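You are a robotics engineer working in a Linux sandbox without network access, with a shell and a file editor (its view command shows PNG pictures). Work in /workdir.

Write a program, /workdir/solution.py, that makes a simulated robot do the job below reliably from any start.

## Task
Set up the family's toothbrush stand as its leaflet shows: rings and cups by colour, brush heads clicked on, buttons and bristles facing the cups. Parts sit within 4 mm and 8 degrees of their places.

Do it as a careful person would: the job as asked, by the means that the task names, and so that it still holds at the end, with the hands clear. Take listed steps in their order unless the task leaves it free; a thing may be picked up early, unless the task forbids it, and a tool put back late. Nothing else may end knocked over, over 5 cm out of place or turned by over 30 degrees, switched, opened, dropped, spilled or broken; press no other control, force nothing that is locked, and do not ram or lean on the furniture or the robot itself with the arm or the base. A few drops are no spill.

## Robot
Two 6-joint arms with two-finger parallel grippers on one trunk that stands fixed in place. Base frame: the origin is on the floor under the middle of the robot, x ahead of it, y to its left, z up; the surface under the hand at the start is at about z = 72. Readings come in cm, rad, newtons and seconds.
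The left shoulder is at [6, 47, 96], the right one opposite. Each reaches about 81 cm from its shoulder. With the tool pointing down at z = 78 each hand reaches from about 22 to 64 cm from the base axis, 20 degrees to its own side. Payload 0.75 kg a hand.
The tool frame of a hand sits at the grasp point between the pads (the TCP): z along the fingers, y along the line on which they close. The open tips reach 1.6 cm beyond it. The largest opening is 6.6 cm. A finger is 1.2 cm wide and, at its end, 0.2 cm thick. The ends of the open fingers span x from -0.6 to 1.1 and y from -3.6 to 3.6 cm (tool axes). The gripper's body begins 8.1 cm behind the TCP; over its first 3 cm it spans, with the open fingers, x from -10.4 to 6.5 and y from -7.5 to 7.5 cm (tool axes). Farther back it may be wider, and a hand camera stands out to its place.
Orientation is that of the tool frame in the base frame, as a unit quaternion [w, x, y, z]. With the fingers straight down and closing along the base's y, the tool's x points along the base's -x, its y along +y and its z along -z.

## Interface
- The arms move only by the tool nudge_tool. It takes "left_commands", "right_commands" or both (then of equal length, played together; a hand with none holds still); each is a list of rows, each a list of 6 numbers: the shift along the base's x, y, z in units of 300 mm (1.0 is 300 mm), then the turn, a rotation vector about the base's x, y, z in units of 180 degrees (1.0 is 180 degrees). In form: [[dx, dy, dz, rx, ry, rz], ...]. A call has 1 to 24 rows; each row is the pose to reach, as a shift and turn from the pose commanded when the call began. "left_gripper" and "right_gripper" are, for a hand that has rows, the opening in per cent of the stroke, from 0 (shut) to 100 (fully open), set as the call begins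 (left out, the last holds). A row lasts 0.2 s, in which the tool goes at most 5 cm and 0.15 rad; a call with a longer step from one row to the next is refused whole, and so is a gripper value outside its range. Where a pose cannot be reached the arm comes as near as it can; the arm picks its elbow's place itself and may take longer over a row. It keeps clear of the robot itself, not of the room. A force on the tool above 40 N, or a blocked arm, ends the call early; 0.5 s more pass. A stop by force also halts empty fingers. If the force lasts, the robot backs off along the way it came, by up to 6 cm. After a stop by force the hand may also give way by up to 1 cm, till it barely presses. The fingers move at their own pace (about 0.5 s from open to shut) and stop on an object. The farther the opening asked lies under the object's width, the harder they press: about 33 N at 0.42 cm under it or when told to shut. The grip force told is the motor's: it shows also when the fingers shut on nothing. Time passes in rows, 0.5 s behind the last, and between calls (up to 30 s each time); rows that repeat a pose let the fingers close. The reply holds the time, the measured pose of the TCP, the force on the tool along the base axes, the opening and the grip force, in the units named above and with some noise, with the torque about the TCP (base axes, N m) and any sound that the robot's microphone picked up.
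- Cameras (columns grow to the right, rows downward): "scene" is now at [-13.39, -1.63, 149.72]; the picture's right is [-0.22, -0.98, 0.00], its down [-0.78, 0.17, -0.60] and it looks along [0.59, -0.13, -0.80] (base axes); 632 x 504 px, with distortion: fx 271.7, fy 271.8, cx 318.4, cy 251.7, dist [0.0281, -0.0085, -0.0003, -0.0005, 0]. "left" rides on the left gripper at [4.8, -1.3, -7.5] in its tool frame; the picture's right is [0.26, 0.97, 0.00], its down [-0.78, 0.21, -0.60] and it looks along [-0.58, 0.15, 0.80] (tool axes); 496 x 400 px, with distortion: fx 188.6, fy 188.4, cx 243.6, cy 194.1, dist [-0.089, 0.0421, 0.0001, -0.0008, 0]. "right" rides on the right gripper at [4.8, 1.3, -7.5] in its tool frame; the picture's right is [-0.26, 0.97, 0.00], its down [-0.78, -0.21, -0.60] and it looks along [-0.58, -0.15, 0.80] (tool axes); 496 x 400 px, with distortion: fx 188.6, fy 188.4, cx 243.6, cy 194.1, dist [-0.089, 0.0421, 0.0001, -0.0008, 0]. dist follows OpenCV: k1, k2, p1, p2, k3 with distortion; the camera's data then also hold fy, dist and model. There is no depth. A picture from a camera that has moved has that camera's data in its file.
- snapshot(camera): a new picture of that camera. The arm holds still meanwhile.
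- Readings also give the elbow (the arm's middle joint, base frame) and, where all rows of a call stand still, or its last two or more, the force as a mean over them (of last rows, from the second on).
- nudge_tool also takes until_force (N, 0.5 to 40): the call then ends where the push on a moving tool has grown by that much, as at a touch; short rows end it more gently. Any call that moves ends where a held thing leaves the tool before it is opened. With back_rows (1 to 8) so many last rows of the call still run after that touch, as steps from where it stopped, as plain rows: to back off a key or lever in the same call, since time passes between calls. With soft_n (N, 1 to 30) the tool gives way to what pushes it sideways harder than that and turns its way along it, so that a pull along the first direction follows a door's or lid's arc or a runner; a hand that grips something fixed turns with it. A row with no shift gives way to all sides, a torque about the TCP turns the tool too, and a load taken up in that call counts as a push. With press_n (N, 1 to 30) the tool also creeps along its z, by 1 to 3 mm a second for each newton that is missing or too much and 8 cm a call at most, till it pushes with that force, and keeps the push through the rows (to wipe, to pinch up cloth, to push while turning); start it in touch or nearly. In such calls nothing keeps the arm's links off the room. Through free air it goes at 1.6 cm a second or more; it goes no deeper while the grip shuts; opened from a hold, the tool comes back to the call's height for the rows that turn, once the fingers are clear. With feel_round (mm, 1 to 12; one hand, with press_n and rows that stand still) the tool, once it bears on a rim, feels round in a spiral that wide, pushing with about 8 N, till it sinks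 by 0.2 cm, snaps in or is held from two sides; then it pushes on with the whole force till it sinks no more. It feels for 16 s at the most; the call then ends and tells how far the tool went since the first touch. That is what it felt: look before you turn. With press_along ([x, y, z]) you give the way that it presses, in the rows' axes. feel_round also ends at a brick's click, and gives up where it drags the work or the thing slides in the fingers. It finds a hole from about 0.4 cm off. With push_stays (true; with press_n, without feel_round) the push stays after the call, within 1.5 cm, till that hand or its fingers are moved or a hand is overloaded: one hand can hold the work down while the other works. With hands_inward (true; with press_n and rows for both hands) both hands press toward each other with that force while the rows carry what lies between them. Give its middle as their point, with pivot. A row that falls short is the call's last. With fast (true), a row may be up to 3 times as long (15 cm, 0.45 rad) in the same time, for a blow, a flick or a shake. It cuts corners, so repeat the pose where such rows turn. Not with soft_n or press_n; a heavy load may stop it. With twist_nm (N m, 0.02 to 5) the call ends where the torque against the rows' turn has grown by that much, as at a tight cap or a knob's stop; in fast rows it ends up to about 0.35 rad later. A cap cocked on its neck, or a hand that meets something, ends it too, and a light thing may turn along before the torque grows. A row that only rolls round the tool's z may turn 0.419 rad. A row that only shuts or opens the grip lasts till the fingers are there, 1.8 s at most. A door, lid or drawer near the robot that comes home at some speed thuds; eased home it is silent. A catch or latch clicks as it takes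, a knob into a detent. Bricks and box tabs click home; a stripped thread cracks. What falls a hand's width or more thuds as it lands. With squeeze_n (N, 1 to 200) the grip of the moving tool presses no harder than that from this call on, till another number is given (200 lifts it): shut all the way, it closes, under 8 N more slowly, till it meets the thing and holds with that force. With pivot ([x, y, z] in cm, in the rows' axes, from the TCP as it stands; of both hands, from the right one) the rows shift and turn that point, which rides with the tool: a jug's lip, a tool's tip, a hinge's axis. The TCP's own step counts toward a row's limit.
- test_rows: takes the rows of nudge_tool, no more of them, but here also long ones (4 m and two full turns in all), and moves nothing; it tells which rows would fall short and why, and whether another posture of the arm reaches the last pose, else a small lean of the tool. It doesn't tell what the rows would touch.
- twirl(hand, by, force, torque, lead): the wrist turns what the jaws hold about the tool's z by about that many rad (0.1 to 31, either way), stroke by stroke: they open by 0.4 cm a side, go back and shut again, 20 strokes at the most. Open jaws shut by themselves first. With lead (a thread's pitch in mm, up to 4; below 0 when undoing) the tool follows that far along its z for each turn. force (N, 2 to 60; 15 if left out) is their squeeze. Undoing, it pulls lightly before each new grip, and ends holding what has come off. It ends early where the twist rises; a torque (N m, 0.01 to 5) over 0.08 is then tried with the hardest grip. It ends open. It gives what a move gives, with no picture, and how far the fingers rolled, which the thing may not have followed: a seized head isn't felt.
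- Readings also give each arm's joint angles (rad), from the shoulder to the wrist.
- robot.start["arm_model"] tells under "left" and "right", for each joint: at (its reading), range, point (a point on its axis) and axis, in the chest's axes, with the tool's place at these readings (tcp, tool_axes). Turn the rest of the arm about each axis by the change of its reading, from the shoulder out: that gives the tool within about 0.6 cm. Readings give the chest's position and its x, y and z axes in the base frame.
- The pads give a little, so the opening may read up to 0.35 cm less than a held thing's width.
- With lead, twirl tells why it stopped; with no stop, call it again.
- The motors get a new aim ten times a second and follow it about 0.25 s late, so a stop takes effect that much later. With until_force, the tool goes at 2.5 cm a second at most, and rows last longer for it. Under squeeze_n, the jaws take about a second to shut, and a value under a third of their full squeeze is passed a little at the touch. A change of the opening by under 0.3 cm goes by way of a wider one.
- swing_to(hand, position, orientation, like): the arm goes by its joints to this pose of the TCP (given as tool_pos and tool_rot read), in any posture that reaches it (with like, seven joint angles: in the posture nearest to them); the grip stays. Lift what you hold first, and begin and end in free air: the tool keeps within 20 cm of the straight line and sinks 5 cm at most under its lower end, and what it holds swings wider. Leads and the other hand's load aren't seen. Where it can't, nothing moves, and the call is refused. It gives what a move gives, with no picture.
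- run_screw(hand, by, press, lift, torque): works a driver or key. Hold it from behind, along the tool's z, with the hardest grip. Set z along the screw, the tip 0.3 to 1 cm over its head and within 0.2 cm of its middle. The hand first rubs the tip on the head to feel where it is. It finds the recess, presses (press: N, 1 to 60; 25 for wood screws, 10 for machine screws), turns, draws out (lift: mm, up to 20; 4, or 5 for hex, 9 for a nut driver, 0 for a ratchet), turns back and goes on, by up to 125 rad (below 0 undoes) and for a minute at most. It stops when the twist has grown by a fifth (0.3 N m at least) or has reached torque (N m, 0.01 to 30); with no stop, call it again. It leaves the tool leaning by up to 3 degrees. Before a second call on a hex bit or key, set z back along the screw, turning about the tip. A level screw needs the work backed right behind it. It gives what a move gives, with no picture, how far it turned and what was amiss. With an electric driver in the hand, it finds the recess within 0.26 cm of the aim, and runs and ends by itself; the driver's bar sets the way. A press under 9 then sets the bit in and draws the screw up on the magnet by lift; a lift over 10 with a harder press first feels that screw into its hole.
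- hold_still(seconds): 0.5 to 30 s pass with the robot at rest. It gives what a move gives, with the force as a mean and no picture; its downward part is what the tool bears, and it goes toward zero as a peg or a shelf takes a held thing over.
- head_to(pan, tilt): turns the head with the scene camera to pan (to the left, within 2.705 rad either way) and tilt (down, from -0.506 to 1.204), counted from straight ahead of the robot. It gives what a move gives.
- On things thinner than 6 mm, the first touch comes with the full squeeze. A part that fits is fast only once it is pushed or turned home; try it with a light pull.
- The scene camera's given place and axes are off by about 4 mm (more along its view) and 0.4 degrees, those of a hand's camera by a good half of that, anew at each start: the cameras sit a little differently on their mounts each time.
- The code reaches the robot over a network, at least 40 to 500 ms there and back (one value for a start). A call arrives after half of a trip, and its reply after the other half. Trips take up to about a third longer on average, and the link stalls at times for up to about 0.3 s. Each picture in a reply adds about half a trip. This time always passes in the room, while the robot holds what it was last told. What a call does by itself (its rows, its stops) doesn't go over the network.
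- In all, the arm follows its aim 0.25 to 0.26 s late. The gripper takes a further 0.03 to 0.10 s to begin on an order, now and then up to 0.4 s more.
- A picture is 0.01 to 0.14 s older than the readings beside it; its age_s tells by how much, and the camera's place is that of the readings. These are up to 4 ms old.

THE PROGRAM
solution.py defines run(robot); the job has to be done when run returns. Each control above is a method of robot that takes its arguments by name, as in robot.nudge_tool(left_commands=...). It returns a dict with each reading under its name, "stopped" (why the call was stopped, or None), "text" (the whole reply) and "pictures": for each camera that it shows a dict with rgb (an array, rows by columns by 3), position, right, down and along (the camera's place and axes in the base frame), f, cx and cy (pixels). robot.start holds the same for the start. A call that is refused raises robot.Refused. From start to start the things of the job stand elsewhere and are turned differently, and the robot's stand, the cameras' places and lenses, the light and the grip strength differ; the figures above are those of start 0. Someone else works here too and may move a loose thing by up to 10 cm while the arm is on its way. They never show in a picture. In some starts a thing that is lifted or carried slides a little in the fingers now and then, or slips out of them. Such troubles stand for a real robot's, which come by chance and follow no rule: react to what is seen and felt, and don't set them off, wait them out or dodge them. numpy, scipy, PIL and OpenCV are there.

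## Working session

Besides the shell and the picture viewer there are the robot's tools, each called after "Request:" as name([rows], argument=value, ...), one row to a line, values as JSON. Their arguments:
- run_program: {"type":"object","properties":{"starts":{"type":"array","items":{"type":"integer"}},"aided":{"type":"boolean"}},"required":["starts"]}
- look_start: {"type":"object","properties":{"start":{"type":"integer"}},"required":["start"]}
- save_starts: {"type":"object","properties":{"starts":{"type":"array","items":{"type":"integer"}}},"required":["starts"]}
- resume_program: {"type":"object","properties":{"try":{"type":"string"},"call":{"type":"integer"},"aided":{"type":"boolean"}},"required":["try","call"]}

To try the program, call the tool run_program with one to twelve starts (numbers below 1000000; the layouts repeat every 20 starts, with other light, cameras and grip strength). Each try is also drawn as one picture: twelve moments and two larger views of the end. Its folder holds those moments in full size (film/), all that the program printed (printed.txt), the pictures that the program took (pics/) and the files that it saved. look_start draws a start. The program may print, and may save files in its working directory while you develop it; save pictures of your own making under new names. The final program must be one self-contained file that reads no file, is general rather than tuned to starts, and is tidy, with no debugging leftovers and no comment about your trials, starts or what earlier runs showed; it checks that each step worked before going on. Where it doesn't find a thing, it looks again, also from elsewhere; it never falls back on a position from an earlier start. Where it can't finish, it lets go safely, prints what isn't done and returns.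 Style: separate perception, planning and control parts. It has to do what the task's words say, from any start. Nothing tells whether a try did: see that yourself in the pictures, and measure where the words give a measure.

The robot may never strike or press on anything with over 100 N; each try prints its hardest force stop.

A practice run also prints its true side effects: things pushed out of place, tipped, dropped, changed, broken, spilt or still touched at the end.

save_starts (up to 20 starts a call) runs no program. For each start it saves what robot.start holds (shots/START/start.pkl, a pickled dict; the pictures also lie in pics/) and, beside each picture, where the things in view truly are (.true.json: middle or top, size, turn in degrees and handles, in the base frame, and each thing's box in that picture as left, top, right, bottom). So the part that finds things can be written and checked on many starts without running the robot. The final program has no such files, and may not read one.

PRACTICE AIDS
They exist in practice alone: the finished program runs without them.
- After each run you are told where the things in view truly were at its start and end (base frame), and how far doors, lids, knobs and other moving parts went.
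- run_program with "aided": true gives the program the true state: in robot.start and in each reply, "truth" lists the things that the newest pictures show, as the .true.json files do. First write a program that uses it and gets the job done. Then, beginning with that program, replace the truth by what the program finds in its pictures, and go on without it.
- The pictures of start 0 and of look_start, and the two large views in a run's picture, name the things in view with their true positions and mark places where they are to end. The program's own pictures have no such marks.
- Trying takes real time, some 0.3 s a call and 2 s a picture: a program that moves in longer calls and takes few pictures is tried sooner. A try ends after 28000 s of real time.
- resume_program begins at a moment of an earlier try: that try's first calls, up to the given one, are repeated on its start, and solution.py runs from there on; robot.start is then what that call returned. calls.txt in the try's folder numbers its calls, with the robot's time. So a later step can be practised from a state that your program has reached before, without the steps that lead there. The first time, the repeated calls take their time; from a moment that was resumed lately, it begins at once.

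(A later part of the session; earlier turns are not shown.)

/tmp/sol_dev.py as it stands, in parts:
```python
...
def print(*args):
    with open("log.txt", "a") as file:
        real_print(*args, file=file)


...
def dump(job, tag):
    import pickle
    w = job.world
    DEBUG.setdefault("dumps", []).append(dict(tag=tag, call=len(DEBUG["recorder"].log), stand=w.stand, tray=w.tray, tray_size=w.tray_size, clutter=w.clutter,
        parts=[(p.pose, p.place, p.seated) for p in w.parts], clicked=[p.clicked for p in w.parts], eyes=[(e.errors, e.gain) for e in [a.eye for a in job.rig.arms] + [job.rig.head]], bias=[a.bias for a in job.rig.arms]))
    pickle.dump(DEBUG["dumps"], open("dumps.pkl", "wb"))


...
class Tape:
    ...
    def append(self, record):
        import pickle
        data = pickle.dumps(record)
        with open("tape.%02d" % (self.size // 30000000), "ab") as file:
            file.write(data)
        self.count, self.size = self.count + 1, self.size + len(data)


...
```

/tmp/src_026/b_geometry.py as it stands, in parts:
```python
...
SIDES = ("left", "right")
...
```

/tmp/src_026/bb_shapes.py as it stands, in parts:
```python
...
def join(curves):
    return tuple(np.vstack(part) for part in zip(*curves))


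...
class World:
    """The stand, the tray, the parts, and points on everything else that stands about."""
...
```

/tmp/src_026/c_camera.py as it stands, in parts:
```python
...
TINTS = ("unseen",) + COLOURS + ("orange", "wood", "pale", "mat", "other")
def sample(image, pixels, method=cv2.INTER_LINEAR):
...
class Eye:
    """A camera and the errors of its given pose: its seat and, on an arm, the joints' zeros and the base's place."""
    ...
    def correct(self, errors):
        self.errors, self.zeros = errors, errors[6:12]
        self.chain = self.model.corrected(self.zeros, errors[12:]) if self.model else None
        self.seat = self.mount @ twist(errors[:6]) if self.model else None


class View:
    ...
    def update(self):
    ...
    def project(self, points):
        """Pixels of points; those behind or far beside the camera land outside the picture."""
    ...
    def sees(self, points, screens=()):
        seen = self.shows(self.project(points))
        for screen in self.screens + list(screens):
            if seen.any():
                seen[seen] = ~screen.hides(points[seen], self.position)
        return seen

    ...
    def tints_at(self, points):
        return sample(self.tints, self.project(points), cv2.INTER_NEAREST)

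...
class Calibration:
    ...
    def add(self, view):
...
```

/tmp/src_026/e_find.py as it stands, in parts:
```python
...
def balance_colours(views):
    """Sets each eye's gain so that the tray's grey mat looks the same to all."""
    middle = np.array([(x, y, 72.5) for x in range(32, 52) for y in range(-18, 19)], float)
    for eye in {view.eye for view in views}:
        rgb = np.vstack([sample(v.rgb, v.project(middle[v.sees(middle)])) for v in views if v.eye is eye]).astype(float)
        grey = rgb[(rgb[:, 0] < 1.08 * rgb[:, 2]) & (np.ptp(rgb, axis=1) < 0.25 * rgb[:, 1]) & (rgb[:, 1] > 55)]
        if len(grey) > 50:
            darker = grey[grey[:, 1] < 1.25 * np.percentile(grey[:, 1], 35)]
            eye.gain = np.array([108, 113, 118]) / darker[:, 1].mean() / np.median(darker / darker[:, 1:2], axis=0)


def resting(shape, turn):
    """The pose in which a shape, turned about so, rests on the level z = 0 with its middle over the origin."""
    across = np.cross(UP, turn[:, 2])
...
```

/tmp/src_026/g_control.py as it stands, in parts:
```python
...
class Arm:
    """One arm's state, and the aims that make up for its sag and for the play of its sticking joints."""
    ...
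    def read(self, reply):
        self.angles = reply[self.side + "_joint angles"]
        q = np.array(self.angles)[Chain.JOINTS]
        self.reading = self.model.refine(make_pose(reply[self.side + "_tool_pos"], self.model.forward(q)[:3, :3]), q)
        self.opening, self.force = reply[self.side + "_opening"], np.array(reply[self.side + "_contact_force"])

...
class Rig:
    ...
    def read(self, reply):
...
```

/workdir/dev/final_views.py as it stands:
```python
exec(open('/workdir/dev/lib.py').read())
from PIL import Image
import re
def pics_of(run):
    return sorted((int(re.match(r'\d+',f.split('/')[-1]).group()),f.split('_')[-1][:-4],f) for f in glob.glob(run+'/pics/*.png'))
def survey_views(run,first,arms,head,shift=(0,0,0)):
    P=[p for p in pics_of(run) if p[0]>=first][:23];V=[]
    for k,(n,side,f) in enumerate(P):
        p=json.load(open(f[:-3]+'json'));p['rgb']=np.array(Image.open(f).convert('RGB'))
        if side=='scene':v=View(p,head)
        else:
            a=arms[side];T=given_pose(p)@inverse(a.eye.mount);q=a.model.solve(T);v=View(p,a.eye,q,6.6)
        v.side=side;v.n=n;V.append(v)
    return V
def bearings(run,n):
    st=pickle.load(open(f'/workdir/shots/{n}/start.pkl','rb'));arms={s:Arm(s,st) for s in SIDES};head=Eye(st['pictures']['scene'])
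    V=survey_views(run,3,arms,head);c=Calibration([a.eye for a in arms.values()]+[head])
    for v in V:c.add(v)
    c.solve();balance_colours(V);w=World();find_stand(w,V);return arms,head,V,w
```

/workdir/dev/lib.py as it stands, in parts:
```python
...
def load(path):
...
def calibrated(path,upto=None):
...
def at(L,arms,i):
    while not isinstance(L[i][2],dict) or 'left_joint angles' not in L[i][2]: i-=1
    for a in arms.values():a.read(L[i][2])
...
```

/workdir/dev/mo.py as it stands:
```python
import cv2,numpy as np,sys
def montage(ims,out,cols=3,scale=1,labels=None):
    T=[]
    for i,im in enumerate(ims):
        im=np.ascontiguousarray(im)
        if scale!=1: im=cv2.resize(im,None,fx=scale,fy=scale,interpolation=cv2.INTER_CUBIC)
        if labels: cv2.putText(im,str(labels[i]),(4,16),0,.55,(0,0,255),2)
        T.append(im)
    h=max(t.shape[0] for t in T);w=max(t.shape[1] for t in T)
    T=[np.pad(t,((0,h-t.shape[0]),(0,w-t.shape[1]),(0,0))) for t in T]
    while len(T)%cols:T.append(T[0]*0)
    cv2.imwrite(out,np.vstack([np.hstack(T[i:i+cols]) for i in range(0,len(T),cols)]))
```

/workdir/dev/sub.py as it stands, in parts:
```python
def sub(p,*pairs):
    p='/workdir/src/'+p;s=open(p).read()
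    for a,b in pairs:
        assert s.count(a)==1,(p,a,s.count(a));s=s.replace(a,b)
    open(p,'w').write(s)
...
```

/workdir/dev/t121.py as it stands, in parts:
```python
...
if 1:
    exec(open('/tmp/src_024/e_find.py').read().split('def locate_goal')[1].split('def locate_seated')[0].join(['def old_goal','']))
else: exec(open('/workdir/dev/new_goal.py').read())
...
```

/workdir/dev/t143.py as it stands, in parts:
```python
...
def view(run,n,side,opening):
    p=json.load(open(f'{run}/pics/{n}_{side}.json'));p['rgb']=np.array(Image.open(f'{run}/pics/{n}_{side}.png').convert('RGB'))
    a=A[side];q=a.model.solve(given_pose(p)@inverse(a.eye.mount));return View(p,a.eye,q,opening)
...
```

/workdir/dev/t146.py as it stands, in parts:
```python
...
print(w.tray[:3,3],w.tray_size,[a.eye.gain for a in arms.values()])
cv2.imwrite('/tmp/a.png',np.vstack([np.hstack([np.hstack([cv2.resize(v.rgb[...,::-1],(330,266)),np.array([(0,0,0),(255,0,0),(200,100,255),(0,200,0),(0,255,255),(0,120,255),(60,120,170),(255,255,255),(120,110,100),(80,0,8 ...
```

```bash
cd /workdir; sed -n 80,200p dev/lib.py; cat dev/t143.py | head -40; python3 - <<'E'
import json,glob
t=json.load(open(glob.glob('/workdir/shots/216/pics/*scene*.true.json')[0]))
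for x in t['things']:print(x)
E
```

```text
def load(path):
    if glob.glob(path+'/tape.*'):
        L=[]
        for f in sorted(glob.glob(path+'/tape.*')):
            f=open(f,'rb')
            while f.peek(1):L.append(pickle.load(f))
    else:L=pickle.loads(b''.join(open(f,'rb').read() for f in sorted(glob.glob(path+'/log.pkl*'))))
    for name,args,r in L:
        if isinstance(r,dict) and 'pictures' in r:
            r['pictures']={k:Lazy(p) for k,p in r['pictures'].items()}
    return L
class Lazy(dict):
    def __getitem__(s,k):
        v=dict.__getitem__(s,k);return cv2.imdecode(v,1) if k=='rgb' else v
def new_views(path,upto=None):
    L=load(path);st=L[0][2];chains,eyes=setup(st);V=[];last=st
    for name,args,r in L[1:upto]:
        if not isinstance(r,dict):continue
        if name=='snapshot':
            s=args['camera']
            v=View(r['pictures'][s],eyes[s],None if s=='scene' else np.array(last[s+'_joint angles'])[Chain.JOINTS],last.get(s+'_opening'));v.side=s;V.append(v)
        else:last=r
    return st,eyes,V
def calibrated(path,upto=None):
    L=load(path);st=L[0][2];arms={s:Arm(s,st) for s in SIDES};head=Eye(st['pictures']['scene']);V=[]
    for name,args,r in L[1:upto]:
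        if not isinstance(r,dict):continue
        if name=='snapshot':
            s=args['camera'];p=r['pictures'][s]
            v=View(p,head) if s=='scene' else View(p,arms[s].eye,arms[s].reading,arms[s].opening);v.side=s;V.append(v)
        else:
            for a in arms.values():a.read(r)
    import os
    eyes=[arms['left'].eye,arms['right'].eye,head]
    if os.path.exists(path+'/cal.npy'):
        e=np.load(path+'/cal.npy')
        for eye,x in zip(eyes,np.split(e,[15,30])):eye.correct(x)
        for v in V:v.update()
    else:
        c=Calibration(eyes)
        for v in V[:19]:c.add(v)
        c.solve();np.save(path+'/cal.npy',np.concatenate([e.errors for e in eyes]))
        for v in V:v.update()
    return st,arms,V
def compare(w,n):
    out=[]
    for t in truth(n):
        c=np.array(t['centre']);sh=shape_of(t['name'])
        P=[p for p in w.known() if p.shape is sh and (p.colour=='pale' or p.colour in t['name'])]
        if not P:out.append('%s MISSING'%t['name']);continue
        def mid(p):
            q=p.cloud;return (q.min(0)+q.max(0))/2 if sh is HEAD else p.middle
        p=min(P,key=lambda p:np.linalg.norm(mid(p)-c));e=(mid(p)-c)*10
        yaw=np.degrees(wrap(yaw_of(p.pose)-rad(t['yaw']-90)))
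        if sh is TUBE:yaw=(yaw+90)%180-90
        out.append('%s%s(%.0f %.0f %.0f%s%s)'%(sh.kind[:2],p.colour[0].upper() if p.colour!='pale' else '',*e,' y%.0f'%yaw if sh in(HANDLE,HEAD,TUBE) else '',' L%.0f'%np.degrees(lean_of(p.pose)) if lean_of(p.pose)>.05 else ''))
    return ' '.join(out)
def top_map(w,k=6):
    im=np.full((70*k,115*k,3),255,np.uint8);f=lambda P:np.c_[(56-P[:,1])*k,(85-P[:,0])*k].astype(int)
    cv2.polylines(im,[f(apply(w.tray,np.array([[1,1,0],[1,-1,0],[-1,-1,0],[-1,1,0]])*np.r_[w.tray_size,0]))],True,(0,0,0))
    C=w.clutter[np.argsort(w.clutter[:,2])]
    for u,z in zip(f(C),C[:,2]):cv2.circle(im,tuple(u),2,tuple(map(int,cv2.applyColorMap(np.uint8([[np.clip((z-72)*11,0,255)]]),cv2.COLORMAP_JET)[0,0])),-1)
    for u in f(apply(w.stand,STAND.creases[0])):im[u[1],u[0]]=0
    for p in w.known():
        for u in f(p.cloud):cv2.circle(im,tuple(u),1,dict(blue=(255,0,0),pink=(200,100,255),green=(0,170,0),yellow=(0,200,220),orange=(0,120,255),pale=(120,120,120))[p.colour],-1)
    return im
def replay(path,k=0):
    """log, arms with the calibration of dump k, world of dump k"""
    L=load(path);st=L[0][2];arms={s:Arm(s,st) for s in SIDES};head=Eye(st['pictures']['scene'])
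    D=pickle.load(open(path+'/dumps.pkl','rb'));d=D[k]
    for eye,(e,g) in zip([arms['left'].eye,arms['right'].eye,head],d['eyes']):eye.correct(e);eye.gain=g
    w=World();w.stand,w.tray,w.tray_size,w.clutter=d['stand'],d['tray'],d['tray_size'],d['clutter']
    for p,(pose,place,seated) in zip(w.parts,d['parts']):p.pose,p.place,p.seated=pose,place,seated
    for a,b in zip(arms.values(),d['bias']):a.bias=b
    return L,arms,head,w
def at(L,arms,i):
    while not isinstance(L[i][2],dict) or 'left_joint angles' not in L[i][2]: i-=1
    for a in arms.values():a.read(L[i][2])
def view_at(L,arms,head,i):
    s=L[i][1]['camera'];p=L[i][2]['pictures'][s];at(L,arms,i)
    return View(p,head) if s=='scene' else View(p,arms[s].eye,arms[s].reading,arms[s].opening)
SHAPES=dict(handle=HANDLE,ring=RING,head=HEAD,tube=TUBE,cup=CUP)
def _shape(k):return SHAPES[k]
Shape.__reduce__=lambda s:(_shape,(s.kind,))
exec(open('/workdir/dev/t30.py').read().split("if __name__")[0])
from PIL import Image
A={a.side:a for a in arms}
def view(run,n,side,opening):
    p=json.load(open(f'{run}/pics/{n}_{side}.json'));p['rgb']=np.array(Image.open(f'{run}/pics/{n}_{side}.png').convert('RGB'))
    a=A[side];q=a.model.solve(given_pose(p)@inverse(a.eye.mount));return View(p,a.eye,q,opening)
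run='runs/025_start209';w=true_world(9)
for shape,place in STEPS[:-2]:
    p=candidates(w,shape,place)[0];w.assign(p,place);p.pose=w.goal(p);p.seated=True
cup=candidates(w,CUP,0)[0]
v0=view(run,978,'left',5.5);tool=v0.tool
f=Fit(CUP,upright(apply(tool,(0.3,0,0.3))-UP*6.3),[v0],freedom(0.25,0.01));gripped=inverse(tool)@f.pose
v=view(run,983,'left',5.5);cup.pose=v.tool@gripped
fit,slid=locate_held(w,cup,v.tool,gripped,[v]);print(fit.support,slid)
a=A['left'];a.reading=v.joints;a.opening=5.5;a.part=cup;A['right'].reading=A['right'].stance(*PARKED)
goal=w.goal(cup)
for extra in (0,-20,30,60,80):
    pv=np.array([.3,0,.6]);a.in_hand=make_pose(pv,rotation([0,rad(extra),0]))@make_pose(-pv)@inverse(v.tool)@fit.pose;a.in_hand[1,3]+=.3;cup.pose=a.tool@a.in_hand
    t=time.time();plan=Planner(w,[a],cup).onward(goal,True)
    print(extra,plan and (plan.final,round(plan.cost,1),ang(plan.goal@plan.place.grasp),plan.goal[:3,3],np.degrees(lean_of(plan.goal)).round()),'%.1fs'%(time.time()-t))
    if plan:
        hover=UP*2.5;tool=shifted(tool_for(a,plan.goal,plan.goal@plan.place.grasp),hover)
        r=Space(w,a,A['right']).route(a.chain.solve(tool),a.opening,(CUP,a.in_hand));print('   route',r and len(r))
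{'name': 'toothbrush handle', 'centre': [57.5, 22.0, 80.1], 'size': [2.6, 2.6, 14.4], 'yaw': -65.0, 'tilt': 0, 'foot_top_z': [72.9, 87.3]}
{'name': 'blue name ring', 'centre': [28.7, -3.8, 73.3], 'size': [2.4, 2.3, 0.9], 'yaw': -164.0, 'tilt': 0, 'foot_top_z': [72.9, 73.8], 'box': [309, 288, 318, 297]}
{'name': 'blue rinsing cup', 'centre': [44.5, -20.7, 76.8], 'size': [5.8, 5.8, 7.8], 'yaw': 9.0, 'tilt': 0, 'foot_top_z': [72.9, 80.7], 'box': [356, 219, 377, 249]}
{'name': 'toothbrush handle', 'centre': [57.5, -20.5, 80.1], 'size': [2.6, 2.6, 14.4], 'yaw': -130.0, 'tilt': 0, 'foot_top_z': [72.9, 87.3], 'box': [352, 178, 363, 213]}
{'name': 'pink name ring', 'centre': [33.7, 8.0, 73.3], 'size': [2.4, 2.3, 0.9], 'yaw': -18.0, 'tilt': 0, 'foot_top_z': [72.9, 73.8], 'box': [265, 276, 274, 285]}
{'name': 'pink rinsing cup', 'centre': [30.6, 22.2, 76.8], 'size': [5.8, 5.8, 7.8], 'yaw': 51.0, 'tilt': 0, 'foot_top_z': [72.9, 80.7], 'box': [198, 272, 226, 303]}
{'name': 'toothbrush handle', 'centre': [52.0, 27.2, 80.1], 'size': [2.6, 2.6, 14.4], 'yaw': -105.0, 'tilt': 0, 'foot_top_z': [72.9, 87.3], 'box': [191, 203, 210, 237]}
{'name': 'green name ring', 'centre': [31.5, -8.0, 73.3], 'size': [2.4, 2.3, 0.9], 'yaw': -90.0, 'tilt': 0, 'foot_top_z': [72.9, 73.8], 'box': [323, 278, 332, 287]}
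{'name': 'green rinsing cup', 'centre': [41.5, 25.5, 76.8], 'size': [5.8, 5.8, 7.8], 'yaw': -90.0, 'tilt': 0, 'foot_top_z': [72.9, 80.7], 'box': [190, 240, 218, 271]}
{'name': 'toothbrush handle', 'centre': [52.0, -25.2, 80.1], 'size': [2.6, 2.6, 14.4], 'yaw': -35.0, 'tilt': 0, 'foot_top_z': [72.9, 87.3], 'box': [370, 190, 383, 224]}
{'name': 'yellow name ring', 'centre': [28.5, 6.0, 73.3], 'size': [2.4, 2.3, 0.9], 'yaw': -1.0, 'tilt': 0, 'foot_top_z': [72.9, 73.8], 'box': [273, 292, 282, 302]}
{'name': 'yellow rinsing cup', 'centre': [28.8, -14.7, 76.8], 'size': [5.8, 5.8, 7.8], 'yaw': -154.0, 'tilt': 0, 'foot_top_z': [72.9, 80.7], 'box': [344, 265, 367, 296]}
{'name': 'orange toothpaste tube', 'centre': [34.8, -39.5, 78.3], 'size': [4.5, 3.0, 12.7], 'yaw': -139.0, 'tilt': 0, 'foot_top_z': [72.0, 84.7], 'box': [427, 234, 454, 270]}
{'name': 'brush head', 'centre': [38.3, 11.6, 76.7], 'size': [1.4, 1.8, 7.6], 'yaw': -120.0, 'tilt': 0, 'foot_top_z': [72.9, 80.5], 'box': [250, 252, 261, 271]}
{'name': 'brush head', 'centre': [38.3, 4.4, 76.7], 'size': [1.4, 1.8, 7.6], 'yaw': -70.0, 'tilt': 0, 'foot_top_z': [72.9, 80.5], 'box': [277, 250, 284, 268]}
{'name': 'brush head', 'centre': [38.4, -2.7, 76.7], 'size': [1.4, 1.8, 7.6], 'yaw': -40.0, 'tilt': 0, 'foot_top_z': [72.9, 80.5], 'box': [303, 248, 310, 266]}
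```

```bash
cd /workdir; export OMP_NUM_THREADS=1 OPENBLAS_NUM_THREADS=1; mkdir -p /tmp/cal; cat > dev/t147.py <<'E'
exec(open('/workdir/dev/final_views.py').read())
runs=sorted(glob.glob('runs/02[56]_start*'))[int(sys.argv[1])::2]
for run in runs:
    n=int(run.split('start')[1]);t=time.time()
    arms,head,V,w=bearings(run,n)
    pickle.dump(dict(err=[a.eye.errors for a in arms.values()]+[head.errors],stand=w.stand,tray=w.tray,size=w.tray_size),open(f'/tmp/cal/{n}.pkl','wb'))
    print(n,[a.eye.gain.round(2) for a in arms.values()],head.gain.round(2),'%.0fs'%(time.time()-t),flush=True)
E
(python3 dev/t147.py 0 > /tmp/o0.txt 2>&1 &  python3 dev/t147.py 1 > /tmp/o1.txt 2>&1; wait); grep -hv ^stand /tmp/o0.txt /tmp/o1.txt | sort
```

```text
200 [array([1.17, 1.17, 1.19]), array([1.16, 1.15, 1.16])] [1.08 1.07 1.08] 5s
201 [array([0.78, 0.82, 0.87]), array([0.9 , 0.84, 0.83])] [0.73 0.74 0.76] 5s
202 [array([1.1 , 1.09, 1.13]), array([1.13, 1.07, 1.09])] [1.04 0.92 0.93] 4s
203 [array([1.17, 1.13, 1.15]), array([1.27, 1.22, 1.22])] [1.1  1.1  1.12] 4s
204 [array([0.97, 0.94, 0.94]), array([1.  , 0.96, 0.97])] [1.   0.95 0.94] 4s
205 [array([1.04, 1.09, 1.1 ]), array([1.04, 1.04, 1.04])] [0.81 0.86 0.88] 4s
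206 [array([0.99, 1.02, 1.07]), array([0.97, 1.03, 1.11])] [0.94 0.99 1.03] 4s
207 [array([0.89, 0.91, 0.95]), array([0.99, 1.  , 1.02])] [0.9  0.91 0.92] 4s
208 [array([1.14, 1.15, 1.21]), array([0.99, 0.96, 0.99])] [0.96 0.94 0.97] 4s
209 [array([1.23, 1.28, 1.31]), array([0.92, 0.96, 0.97])] [1.1  1.12 1.15] 4s
210 [array([1.02, 1.03, 1.12]), array([0.99, 1.  , 1.06])] [1.29 1.27 1.33] 4s
211 [array([1.07, 1.12, 1.14]), array([1.04, 1.07, 1.08])] [1.07 1.05 1.04] 4s
212 [array([0.83, 0.86, 0.94]), array([0.83, 0.87, 0.94])] [0.83 0.83 0.87] 4s
213 [array([1.12, 1.12, 1.12]), array([1.06, 1.1 , 1.09])] [1.1  1.1  1.09] 4s
214 [array([0.83, 0.88, 0.96]), array([0.89, 0.9 , 0.95])] [0.83 0.83 0.88] 4s
215 [array([0.96, 0.98, 1.03]), array([0.99, 0.99, 0.96])] [0.93 0.96 1.  ] 4s
216 [array([1.3 , 1.28, 1.32]), array([1.17, 1.21, 1.29])] [1.03 1.06 1.13] 4s
217 [array([1.02, 1.02, 1.03]), array([1.06, 1.06, 1.08])] [0.91 0.92 0.95] 4s
218 [array([1.15, 1.13, 1.11]), array([1.13, 1.1 , 1.07])] [1.24 1.19 1.18] 4s
219 [array([0.97, 0.98, 1.02]), array([0.88, 0.91, 1.  ])] [0.85 0.9  0.98] 4s
225 [array([0.92, 0.92, 0.93]), array([0.88, 0.88, 0.9 ])] [1.17 1.21 1.23] 4s
229 [array([0.9 , 0.91, 0.93]), array([1.  , 1.02, 1.04])] [0.96 1.02 1.05] 4s
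```

```bash
cd /workdir; export OMP_NUM_THREADS=1 OPENBLAS_NUM_THREADS=1; cat >> dev/final_views.py <<'E'
def cached(n):
    run=glob.glob(f'/workdir/runs/02[5-9]_start{n}')[0]
    st=pickle.load(open(f'/workdir/shots/{n}/start.pkl','rb'));arms={s:Arm(s,st) for s in SIDES};head=Eye(st['pictures']['scene'])
    V=survey_views(run,3,arms,head);c=pickle.load(open(f'/tmp/cal/{n}.pkl','rb'))
    for eye,e in zip([a.eye for a in arms.values()]+[head],c['err']):eye.correct(e)
    for v in V:v.update()
    w=World();w.stand,w.tray,w.tray_size=c['stand'],c['tray'],c['size']
    return arms,head,V,w
ALL=[int(r.split('start')[1]) for r in sorted(glob.glob('/workdir/runs/02[56]_start*'))]
E
cat > dev/t148.py <<'E'
exec(open('/workdir/dev/final_views.py').read())
ims=[]
for n in ALL:
    arms,head,V,w=cached(n);balance_colours(V)
    middle = np.array([(x, y, 72.5) for x in range(32, 52) for y in range(-18, 19)], float)
    row=[];panel=[]
    for eye in [a.eye for a in arms.values()]+[head]:
        W=[v for v in V if v.eye is eye]
        rgb=np.vstack([sample(v.rgb, v.project(middle[v.sees(middle)])) for v in W]).astype(float)*eye.gain
        t=np.concatenate([v.tints_at(middle[v.sees(middle)]) for v in W])
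        row.append('mat %.2f pale %.2f'%((t==TINTS.index('mat')).mean(),(t==TINTS.index('pale')).mean()))
        if eye is not head:
            im=np.full((200,200,3),255,np.uint8);u=np.c_[100+np.log((rgb[:,0]+1)/(rgb[:,2]+1))*400,200-rgb[:,1]*200/255].astype(int)
            ok=(u>=0).all(1)&(u<200).all(1);H=np.zeros((200,200),np.float32);np.add.at(H,(u[ok,1],u[ok,0]),1);H=cv2.GaussianBlur(H,(0,0),1)
            im=cv2.cvtColor((255-np.clip(np.sqrt(H)*130,0,255)).astype(np.uint8),cv2.COLOR_GRAY2BGR);x=int(100+np.log(.95)*400);im[:,x]=(0,0,255);im[int(200-168*200/255)]=(0,0,255);im[:,0]=0;im[0]=0;cv2.putText(im,str(n),(3,190),0,.5,(255,0,0));panel.append(im)
    print(n,' | '.join(row));ims+=panel
while len(ims)%8:ims.append(ims[0]*0)
cv2.imwrite('/tmp/a.png',np.vstack([np.hstack(ims[i:i+8]) for i in range(0,len(ims),8)]))
E
python3 dev/t148.py
```

```text
200 mat 0.56 pale 0.34 | mat 0.52 pale 0.31 | mat 0.58 pale 0.30
201 mat 0.63 pale 0.30 | mat 0.60 pale 0.30 | mat 0.69 pale 0.28
202 mat 0.57 pale 0.34 | mat 0.58 pale 0.32 | mat 0.64 pale 0.22
203 mat 0.66 pale 0.30 | mat 0.61 pale 0.27 | mat 0.67 pale 0.23
204 mat 0.63 pale 0.32 | mat 0.54 pale 0.30 | mat 0.64 pale 0.28
205 mat 0.62 pale 0.13 | mat 0.69 pale 0.13 | mat 0.65 pale 0.11
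206 mat 0.60 pale 0.26 | mat 0.54 pale 0.27 | mat 0.59 pale 0.24
207 mat 0.70 pale 0.13 | mat 0.63 pale 0.13 | mat 0.69 pale 0.13
208 mat 0.60 pale 0.15 | mat 0.58 pale 0.12 | mat 0.55 pale 0.18
209 mat 0.67 pale 0.12 | mat 0.68 pale 0.13 | mat 0.66 pale 0.12
210 mat 0.54 pale 0.36 | mat 0.48 pale 0.36 | mat 0.52 pale 0.35
211 mat 0.61 pale 0.28 | mat 0.58 pale 0.27 | mat 0.60 pale 0.24
212 mat 0.61 pale 0.33 | mat 0.62 pale 0.30 | mat 0.70 pale 0.27
213 mat 0.60 pale 0.29 | mat 0.57 pale 0.25 | mat 0.52 pale 0.27
214 mat 0.58 pale 0.30 | mat 0.54 pale 0.26 | mat 0.55 pale 0.28
215 mat 0.68 pale 0.13 | mat 0.67 pale 0.11 | mat 0.68 pale 0.13
216 mat 0.60 pale 0.32 | mat 0.01 pale 0.87 | mat 0.63 pale 0.31
217 mat 0.62 pale 0.27 | mat 0.60 pale 0.30 | mat 0.64 pale 0.26
218 mat 0.59 pale 0.33 | mat 0.60 pale 0.29 | mat 0.66 pale 0.26
219 mat 0.61 pale 0.30 | mat 0.60 pale 0.30 | mat 0.58 pale 0.32
225 mat 0.63 pale 0.11 | mat 0.70 pale 0.12 | mat 0.64 pale 0.11
229 mat 0.67 pale 0.13 | mat 0.68 pale 0.12 | mat 0.63 pale 0.15
```

View /tmp/a.png

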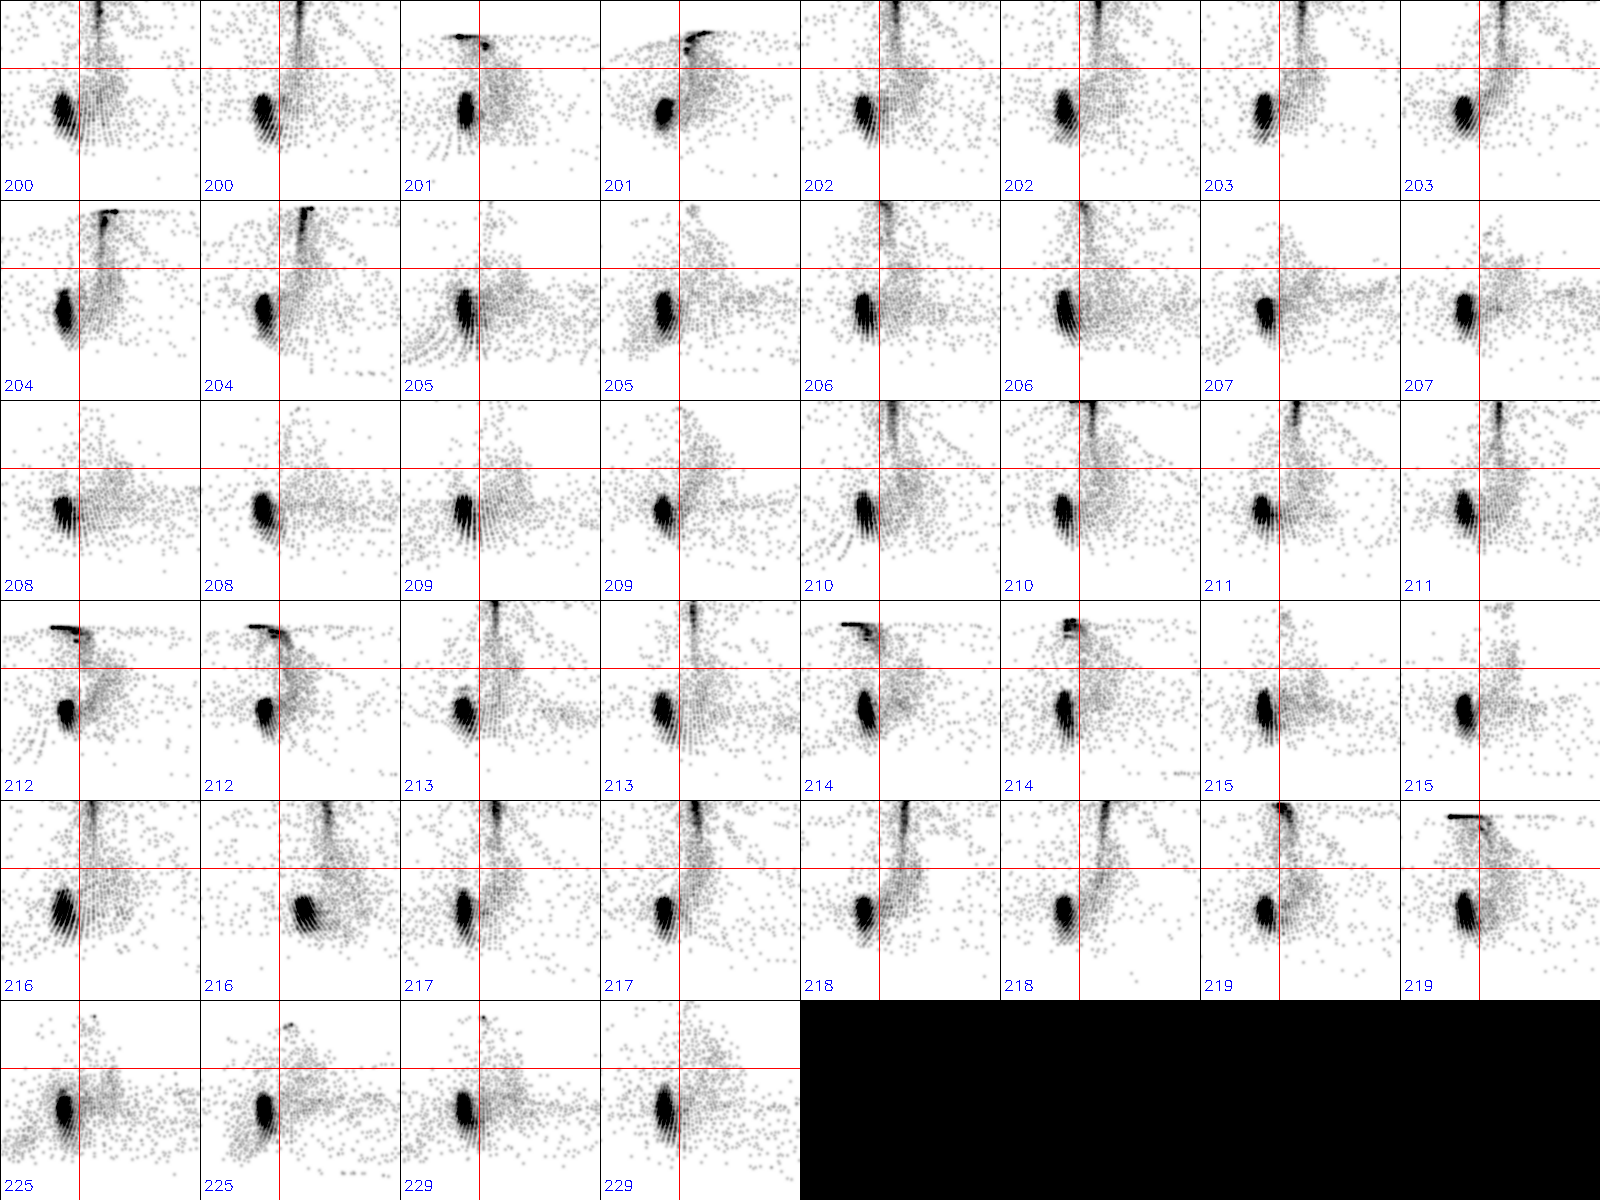

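```bash
cd /workdir; export OMP_NUM_THREADS=1 OPENBLAS_NUM_THREADS=1; python3 - <<'E'
exec(open('/workdir/dev/sub.py').read())
sub('e_find.py',('''    """Sets each eye's gain so that the tray's grey mat looks the same to all."""''','''    """Sets each eye's gain so that the tray's grey mat, the commonest of the darker tones there, looks the same to all."""'''),
('''        rgb = np.vstack([sample(v.rgb, v.project(middle[v.sees(middle)])) for v in views if v.eye is eye]).astype(float)
        grey = rgb[(rgb[:, 0] < 1.08 * rgb[:, 2]) & (np.ptp(rgb, axis=1) < 0.25 * rgb[:, 1]) & (rgb[:, 1] > 55)]
        if len(grey) > 50:
            darker = grey[grey[:, 1] < 1.25 * np.percentile(grey[:, 1], 35)]
            eye.gain = np.array([108, 113, 118]) / darker[:, 1].mean() / np.median(darker / darker[:, 1:2], axis=0)
''','''        rgb = np.vstack([sample(v.rgb, v.project(middle[v.sees(middle)])) for v in views if v.eye is eye]).astype(float)
        rgb = rgb[rgb.min(axis=1) > 35]
        if len(rgb) > 50:
            rgb = rgb[rgb[:, 1] < 1.25 * np.percentile(rgb[:, 1], 35)]
            hues = rgb / rgb[:, 1:2]
            strangeness = np.abs(hues - np.median(hues, axis=0)).max(axis=1)
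            mat = strangeness <= max(0.07, np.median(strangeness))
            eye.gain = np.array([108, 113, 118]) / rgb[mat, 1].mean() / np.median(hues[mat], axis=0)
'''))
E
cat > dev/t149.py <<'E'
exec(open('/workdir/dev/final_views.py').read())
def old(views):
    middle = np.array([(x, y, 72.5) for x in range(32, 52) for y in range(-18, 19)], float)
    for eye in {view.eye for view in views}:
        rgb = np.vstack([sample(v.rgb, v.project(middle[v.sees(middle)])) for v in views if v.eye is eye]).astype(float)
        grey = rgb[(rgb[:, 0] < 1.08 * rgb[:, 2]) & (np.ptp(rgb, axis=1) < 0.25 * rgb[:, 1]) & (rgb[:, 1] > 55)]
        if len(grey) > 50:
            darker = grey[grey[:, 1] < 1.25 * np.percentile(grey[:, 1], 35)]
            eye.gain = np.array([108, 113, 118]) / darker[:, 1].mean() / np.median(darker / darker[:, 1:2], axis=0)
def cmp(n,V):
    E=list(dict.fromkeys(v.eye for v in V));old(V);g=[e.gain for e in E];balance_colours(V)
    print(n,*[(100*(e.gain/x-1)).round(1) for e,x in zip(E,g)],'raw R/B',*['%.2f'%(108/118*e.gain[2]/e.gain[0]) for e in E],'G',*['%.0f'%(113/e.gain[1]) for e in E],flush=True)
for n in ALL:cmp(n,cached(n)[2])
for run in sorted(glob.glob('runs/02[234]_start*')):
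    try:cmp(run,calibrated(run,60)[2][:23])
    except Exception as e:print(run,e)
E
time python3 dev/t149.py
```

```text
200 [0.2 0.2 0.1] [0.1 0.1 0.1] [0.1 0.1 0.1] raw R/B 0.93 0.91 0.92 G 97 98 105
201 [-0.8 -0.2 -0.2] [0.1 0.1 0.1] [0. 0. 0.] raw R/B 1.02 0.84 0.96 G 139 135 152
202 [0.1 0.1 0.1] [ 0.  -0.  -0.1] [9.5 6.2 0.3] raw R/B 0.94 0.88 0.75 G 103 106 115
203 [ 0.  0. -0.] [0. 0. 0.] [-0.1 -0.1 -0.1] raw R/B 0.90 0.88 0.94 G 100 93 102
204 [ 0. -0. -0.] [-0.1 -0.1 -0.1] [-0.1 -0.1 -0.2] raw R/B 0.88 0.89 0.86 G 120 118 119
205 [-0.1 -0.1 -0.1] [-0.4 -0.4 -0.4] [-0.4 -0.4 -0.4] raw R/B 0.97 0.91 0.98 G 104 109 132
206 [-0.3 -0.   0. ] [0.4 0.6 0.8] [0.  0.1 0.1] raw R/B 1.00 1.06 1.01 G 111 109 114
207 [0. 0. 0.] [-0. -0. -0.] [-0.1 -0.1 -0.1] raw R/B 0.98 0.94 0.93 G 125 113 125
208 [-0.   0.1  0.1] [-0.1 -0.1 -0.1] [-0. -0. -0.] raw R/B 0.98 0.92 0.93 G 98 118 121
209 [-0.1 -0.1 -0.1] [-0.1 -0.1 -0.1] [0. 0. 0.] raw R/B 0.98 0.97 0.96 G 88 118 100
210 [-0.2 -0.1 -0.1] [-0.1 -0.1 -0. ] [-0. -0. -0.] raw R/B 1.01 0.98 0.94 G 110 113 89
211 [0. 0. 0.] [0.1 0.1 0.1] [0.4 0.4 0.3] raw R/B 0.98 0.95 0.90 G 101 105 107
212 [-1.1 -0.4 -0.4] [-0.3 -0.3 -0.3] [-0. -0. -0.] raw R/B 1.04 1.04 0.96 G 132 131 136
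213 [0.2 0.1 0.1] [0.2 0.2 0.2] [-0. -0. -0.] raw R/B 0.92 0.94 0.91 G 101 103 103
214 [-0.4 -0.4 -0.3] [-0.2 -0.2 -0.2] [0. 0. 0.] raw R/B 1.06 0.98 0.96 G 129 126 136
215 [-0.3 -0.3 -0.3] [-0.1 -0.1 -0.2] [-0.1 -0.1 -0.1] raw R/B 0.98 0.89 0.98 G 115 115 117
216 [-0.1 -0.1 -0.1] [-5.2  0.6  5. ] [-0.2 -0.2 -0.1] raw R/B 0.93 1.12 1.01 G 88 93 106
217 [0. 0. 0.] [-0.1 -0.1 -0.1] [-0. -0. -0.] raw R/B 0.93 0.94 0.95 G 111 107 124
218 [0.1 0.1 0.1] [0.1 0.1 0.1] [0. 0. 0.] raw R/B 0.88 0.87 0.87 G 100 103 95
219 [0. 0. 0.] [-0.  -0.   0.1] [0.4 0.5 0.6] raw R/B 0.97 1.04 1.06 G 115 124 125
225 [-0. -0. -0.] [-0.3 -0.3 -0.3] [-0.3 -0.3 -0.3] raw R/B 0.93 0.94 0.97 G 123 129 94
229 [-0.1 -0.1 -0.1] [-0.3 -0.3 -0.3] [-0.1 -0.1 -0.1] raw R/B 0.95 0.95 1.00 G 124 111 111
runs/022_start100 [ 0.1  0.  -0. ] [0.2 0.2 0.1] [-0.1 -0.1 -0.2] raw R/B 0.90 0.94 0.96 G 123 132 121
runs/022_start103 [-0.1 -0.1 -0.1] [0.1 0.1 0.1] [0. 0. 0.] raw R/B 0.92 0.88 0.83 G 114 125 133
runs/022_start104 [-0.1 -0.1 -0. ] [0.1 0.1 0.1] [-1.  -0.5 -0.5] raw R/B 0.99 1.00 1.02 G 99 104 120
runs/022_start105 [-0.1 -0.  -0.1] [-0.5 -0.5 -0.5] [-0.4 -0.4 -0.4] raw R/B 0.93 1.02 0.91 G 132 128 113
runs/022_start108 [0.1 0.1 0.1] [-0.4 -0.4 -0.3] [-0.2 -0.2 -0.2] raw R/B 0.95 1.02 0.90 G 116 104 121
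runs/022_start109 [-0.2 -0.2 -0.2] [-0.1 -0.1 -0.1] [-0.2 -0.2 -0.2] raw R/B 1.00 0.94 0.97 G 112 113 116
runs/022_start111 [0.1 0.1 0. ] [-0.2 -0.1 -0. ] [-0.1 -0.1 -0.2] raw R/B 0.81 1.01 0.91 G 130 134 139
runs/022_start114 [-0.1 -0.1 -0.1] [0.1 0.1 0.1] [ 7.9 19.8 31.8] raw R/B 0.97 0.97 1.12 G 108 104 94
runs/022_start115 [-0.2 -0.2 -0.2] [-0. -0. -0.] [ 0.  0. -0.] raw R/B 0.96 0.94 0.84 G 104 116 100
runs/022_start119 [-0. -0.  0.] [1.5 1.5 1.8] [0.3 0.3 0.4] raw R/B 1.03 1.06 1.06 G 108 100 108
runs/023_start121 [0.1 0.1 0.1] [0.3 0.2 0.2] [-0.7 -0.7 -0.7] raw R/B 0.98 0.89 0.94 G 89 105 92
runs/023_start122 [0.2 0.2 0.2] [-0.3 -0.3 -0.3] [-0.1 -0.1 -0.1] raw R/B 0.96 1.02 0.98 G 94 110 101
runs/023_start125 [-0.  -0.  -0.1] [-0.1 -0.1 -0.1] [-0.5 -0.4 -0.4] raw R/B 0.91 0.95 0.95 G 113 117 124
runs/023_start126 [-0.1 -0.1 -0.1] [0.1 0.1 0.1] [-0.  -0.1 -0.1] raw R/B 0.91 0.98 0.90 G 97 109 106
runs/023_start127 [-0. -0. -0.] [-0.1 -0.1 -0.1] [-0.2 -0.2 -0.2] raw R/B 0.92 0.96 0.93 G 115 121 129
runs/023_start129 [-0.2 -0.2 -0.2] [-0.  0.  0.] [0. 0. 0.] raw R/B 1.00 1.00 1.02 G 113 99 113
runs/023_start130 [-0. -0. -0.] [-0.3 -0.3 -0.3] [0.  0.1 0.1] raw R/B 0.86 0.99 0.95 G 139 123 134
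runs/023_start132 [0.2 0.1 0.1] [0. 0. 0.] [0.1 0.1 0.1] raw R/B 0.93 0.95 0.95 G 115 109 113
runs/023_start133 [0. 0. 0.] [-0. -0.  0.] [0.2 0.2 0.1] raw R/B 0.94 0.98 0.92 G 125 136 144
runs/023_start136 [0.2 0.2 0.1] [0.2 0.1 0.1] [-0. -0. -0.] raw R/B 0.90 0.87 0.84 G 117 119 136
runs/024_start137 [-0.3 -0.2 -0.1] [-0.1 -0.1 -0.1] [-22.1 -14.8  -4.8] raw R/B 1.01 0.97 1.12 G 128 148 133
runs/024_start138 [ 0. -0. -0.] [-0.2 -0.2  0.7] [-0. -0. -0.] raw R/B 0.92 1.00 0.92 G 107 95 106
runs/024_start140 [0.1 0.  0. ] [-0. -0. -0.] [0.1 0.1 0.1] raw R/B 0.91 0.94 0.98 G 110 105 102
runs/024_start143 [-0.1 -0.1 -0.1] [0.1 0.1 0.1] [0. 0. 0.] raw R/B 0.94 0.95 0.95 G 116 135 129
runs/024_start144 [-0. -0. -0.] [0. 0. 0.] [0.3 0.3 0.3] raw R/B 1.00 0.97 0.97 G 105 125 107
runs/024_start146 [-0.  -0.  -0.1] [0.1 0.  0. ] [-0. -0. -0.] raw R/B 0.90 0.89 0.98 G 97 97 103
runs/024_start147 [0. 0. 0.] [-0.1 -0.1  0.6] [-0. -0. -0.] raw R/B 0.96 0.99 0.95 G 126 131 141
runs/024_start150 [0.  0.1 0.1] [0.2 0.1 0.1] [-0.  -0.1 -0.1] raw R/B 0.96 0.88 0.88 G 94 100 101
runs/024_start151 [0.1 0.1 0.2] [0.  0.  0.1] [0. 0. 0.] raw R/B 1.04 0.98 0.94 G 118 122 137
runs/024_start155 [-0.1 -0.2 -0.2] [0.1 0.1 0.1] [-0.2 -0.2 -0.5] raw R/B 0.85 0.98 0.95 G 109 106 102
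real	1m35.403s
user	1m12.742s
sys	0m5.340s
```

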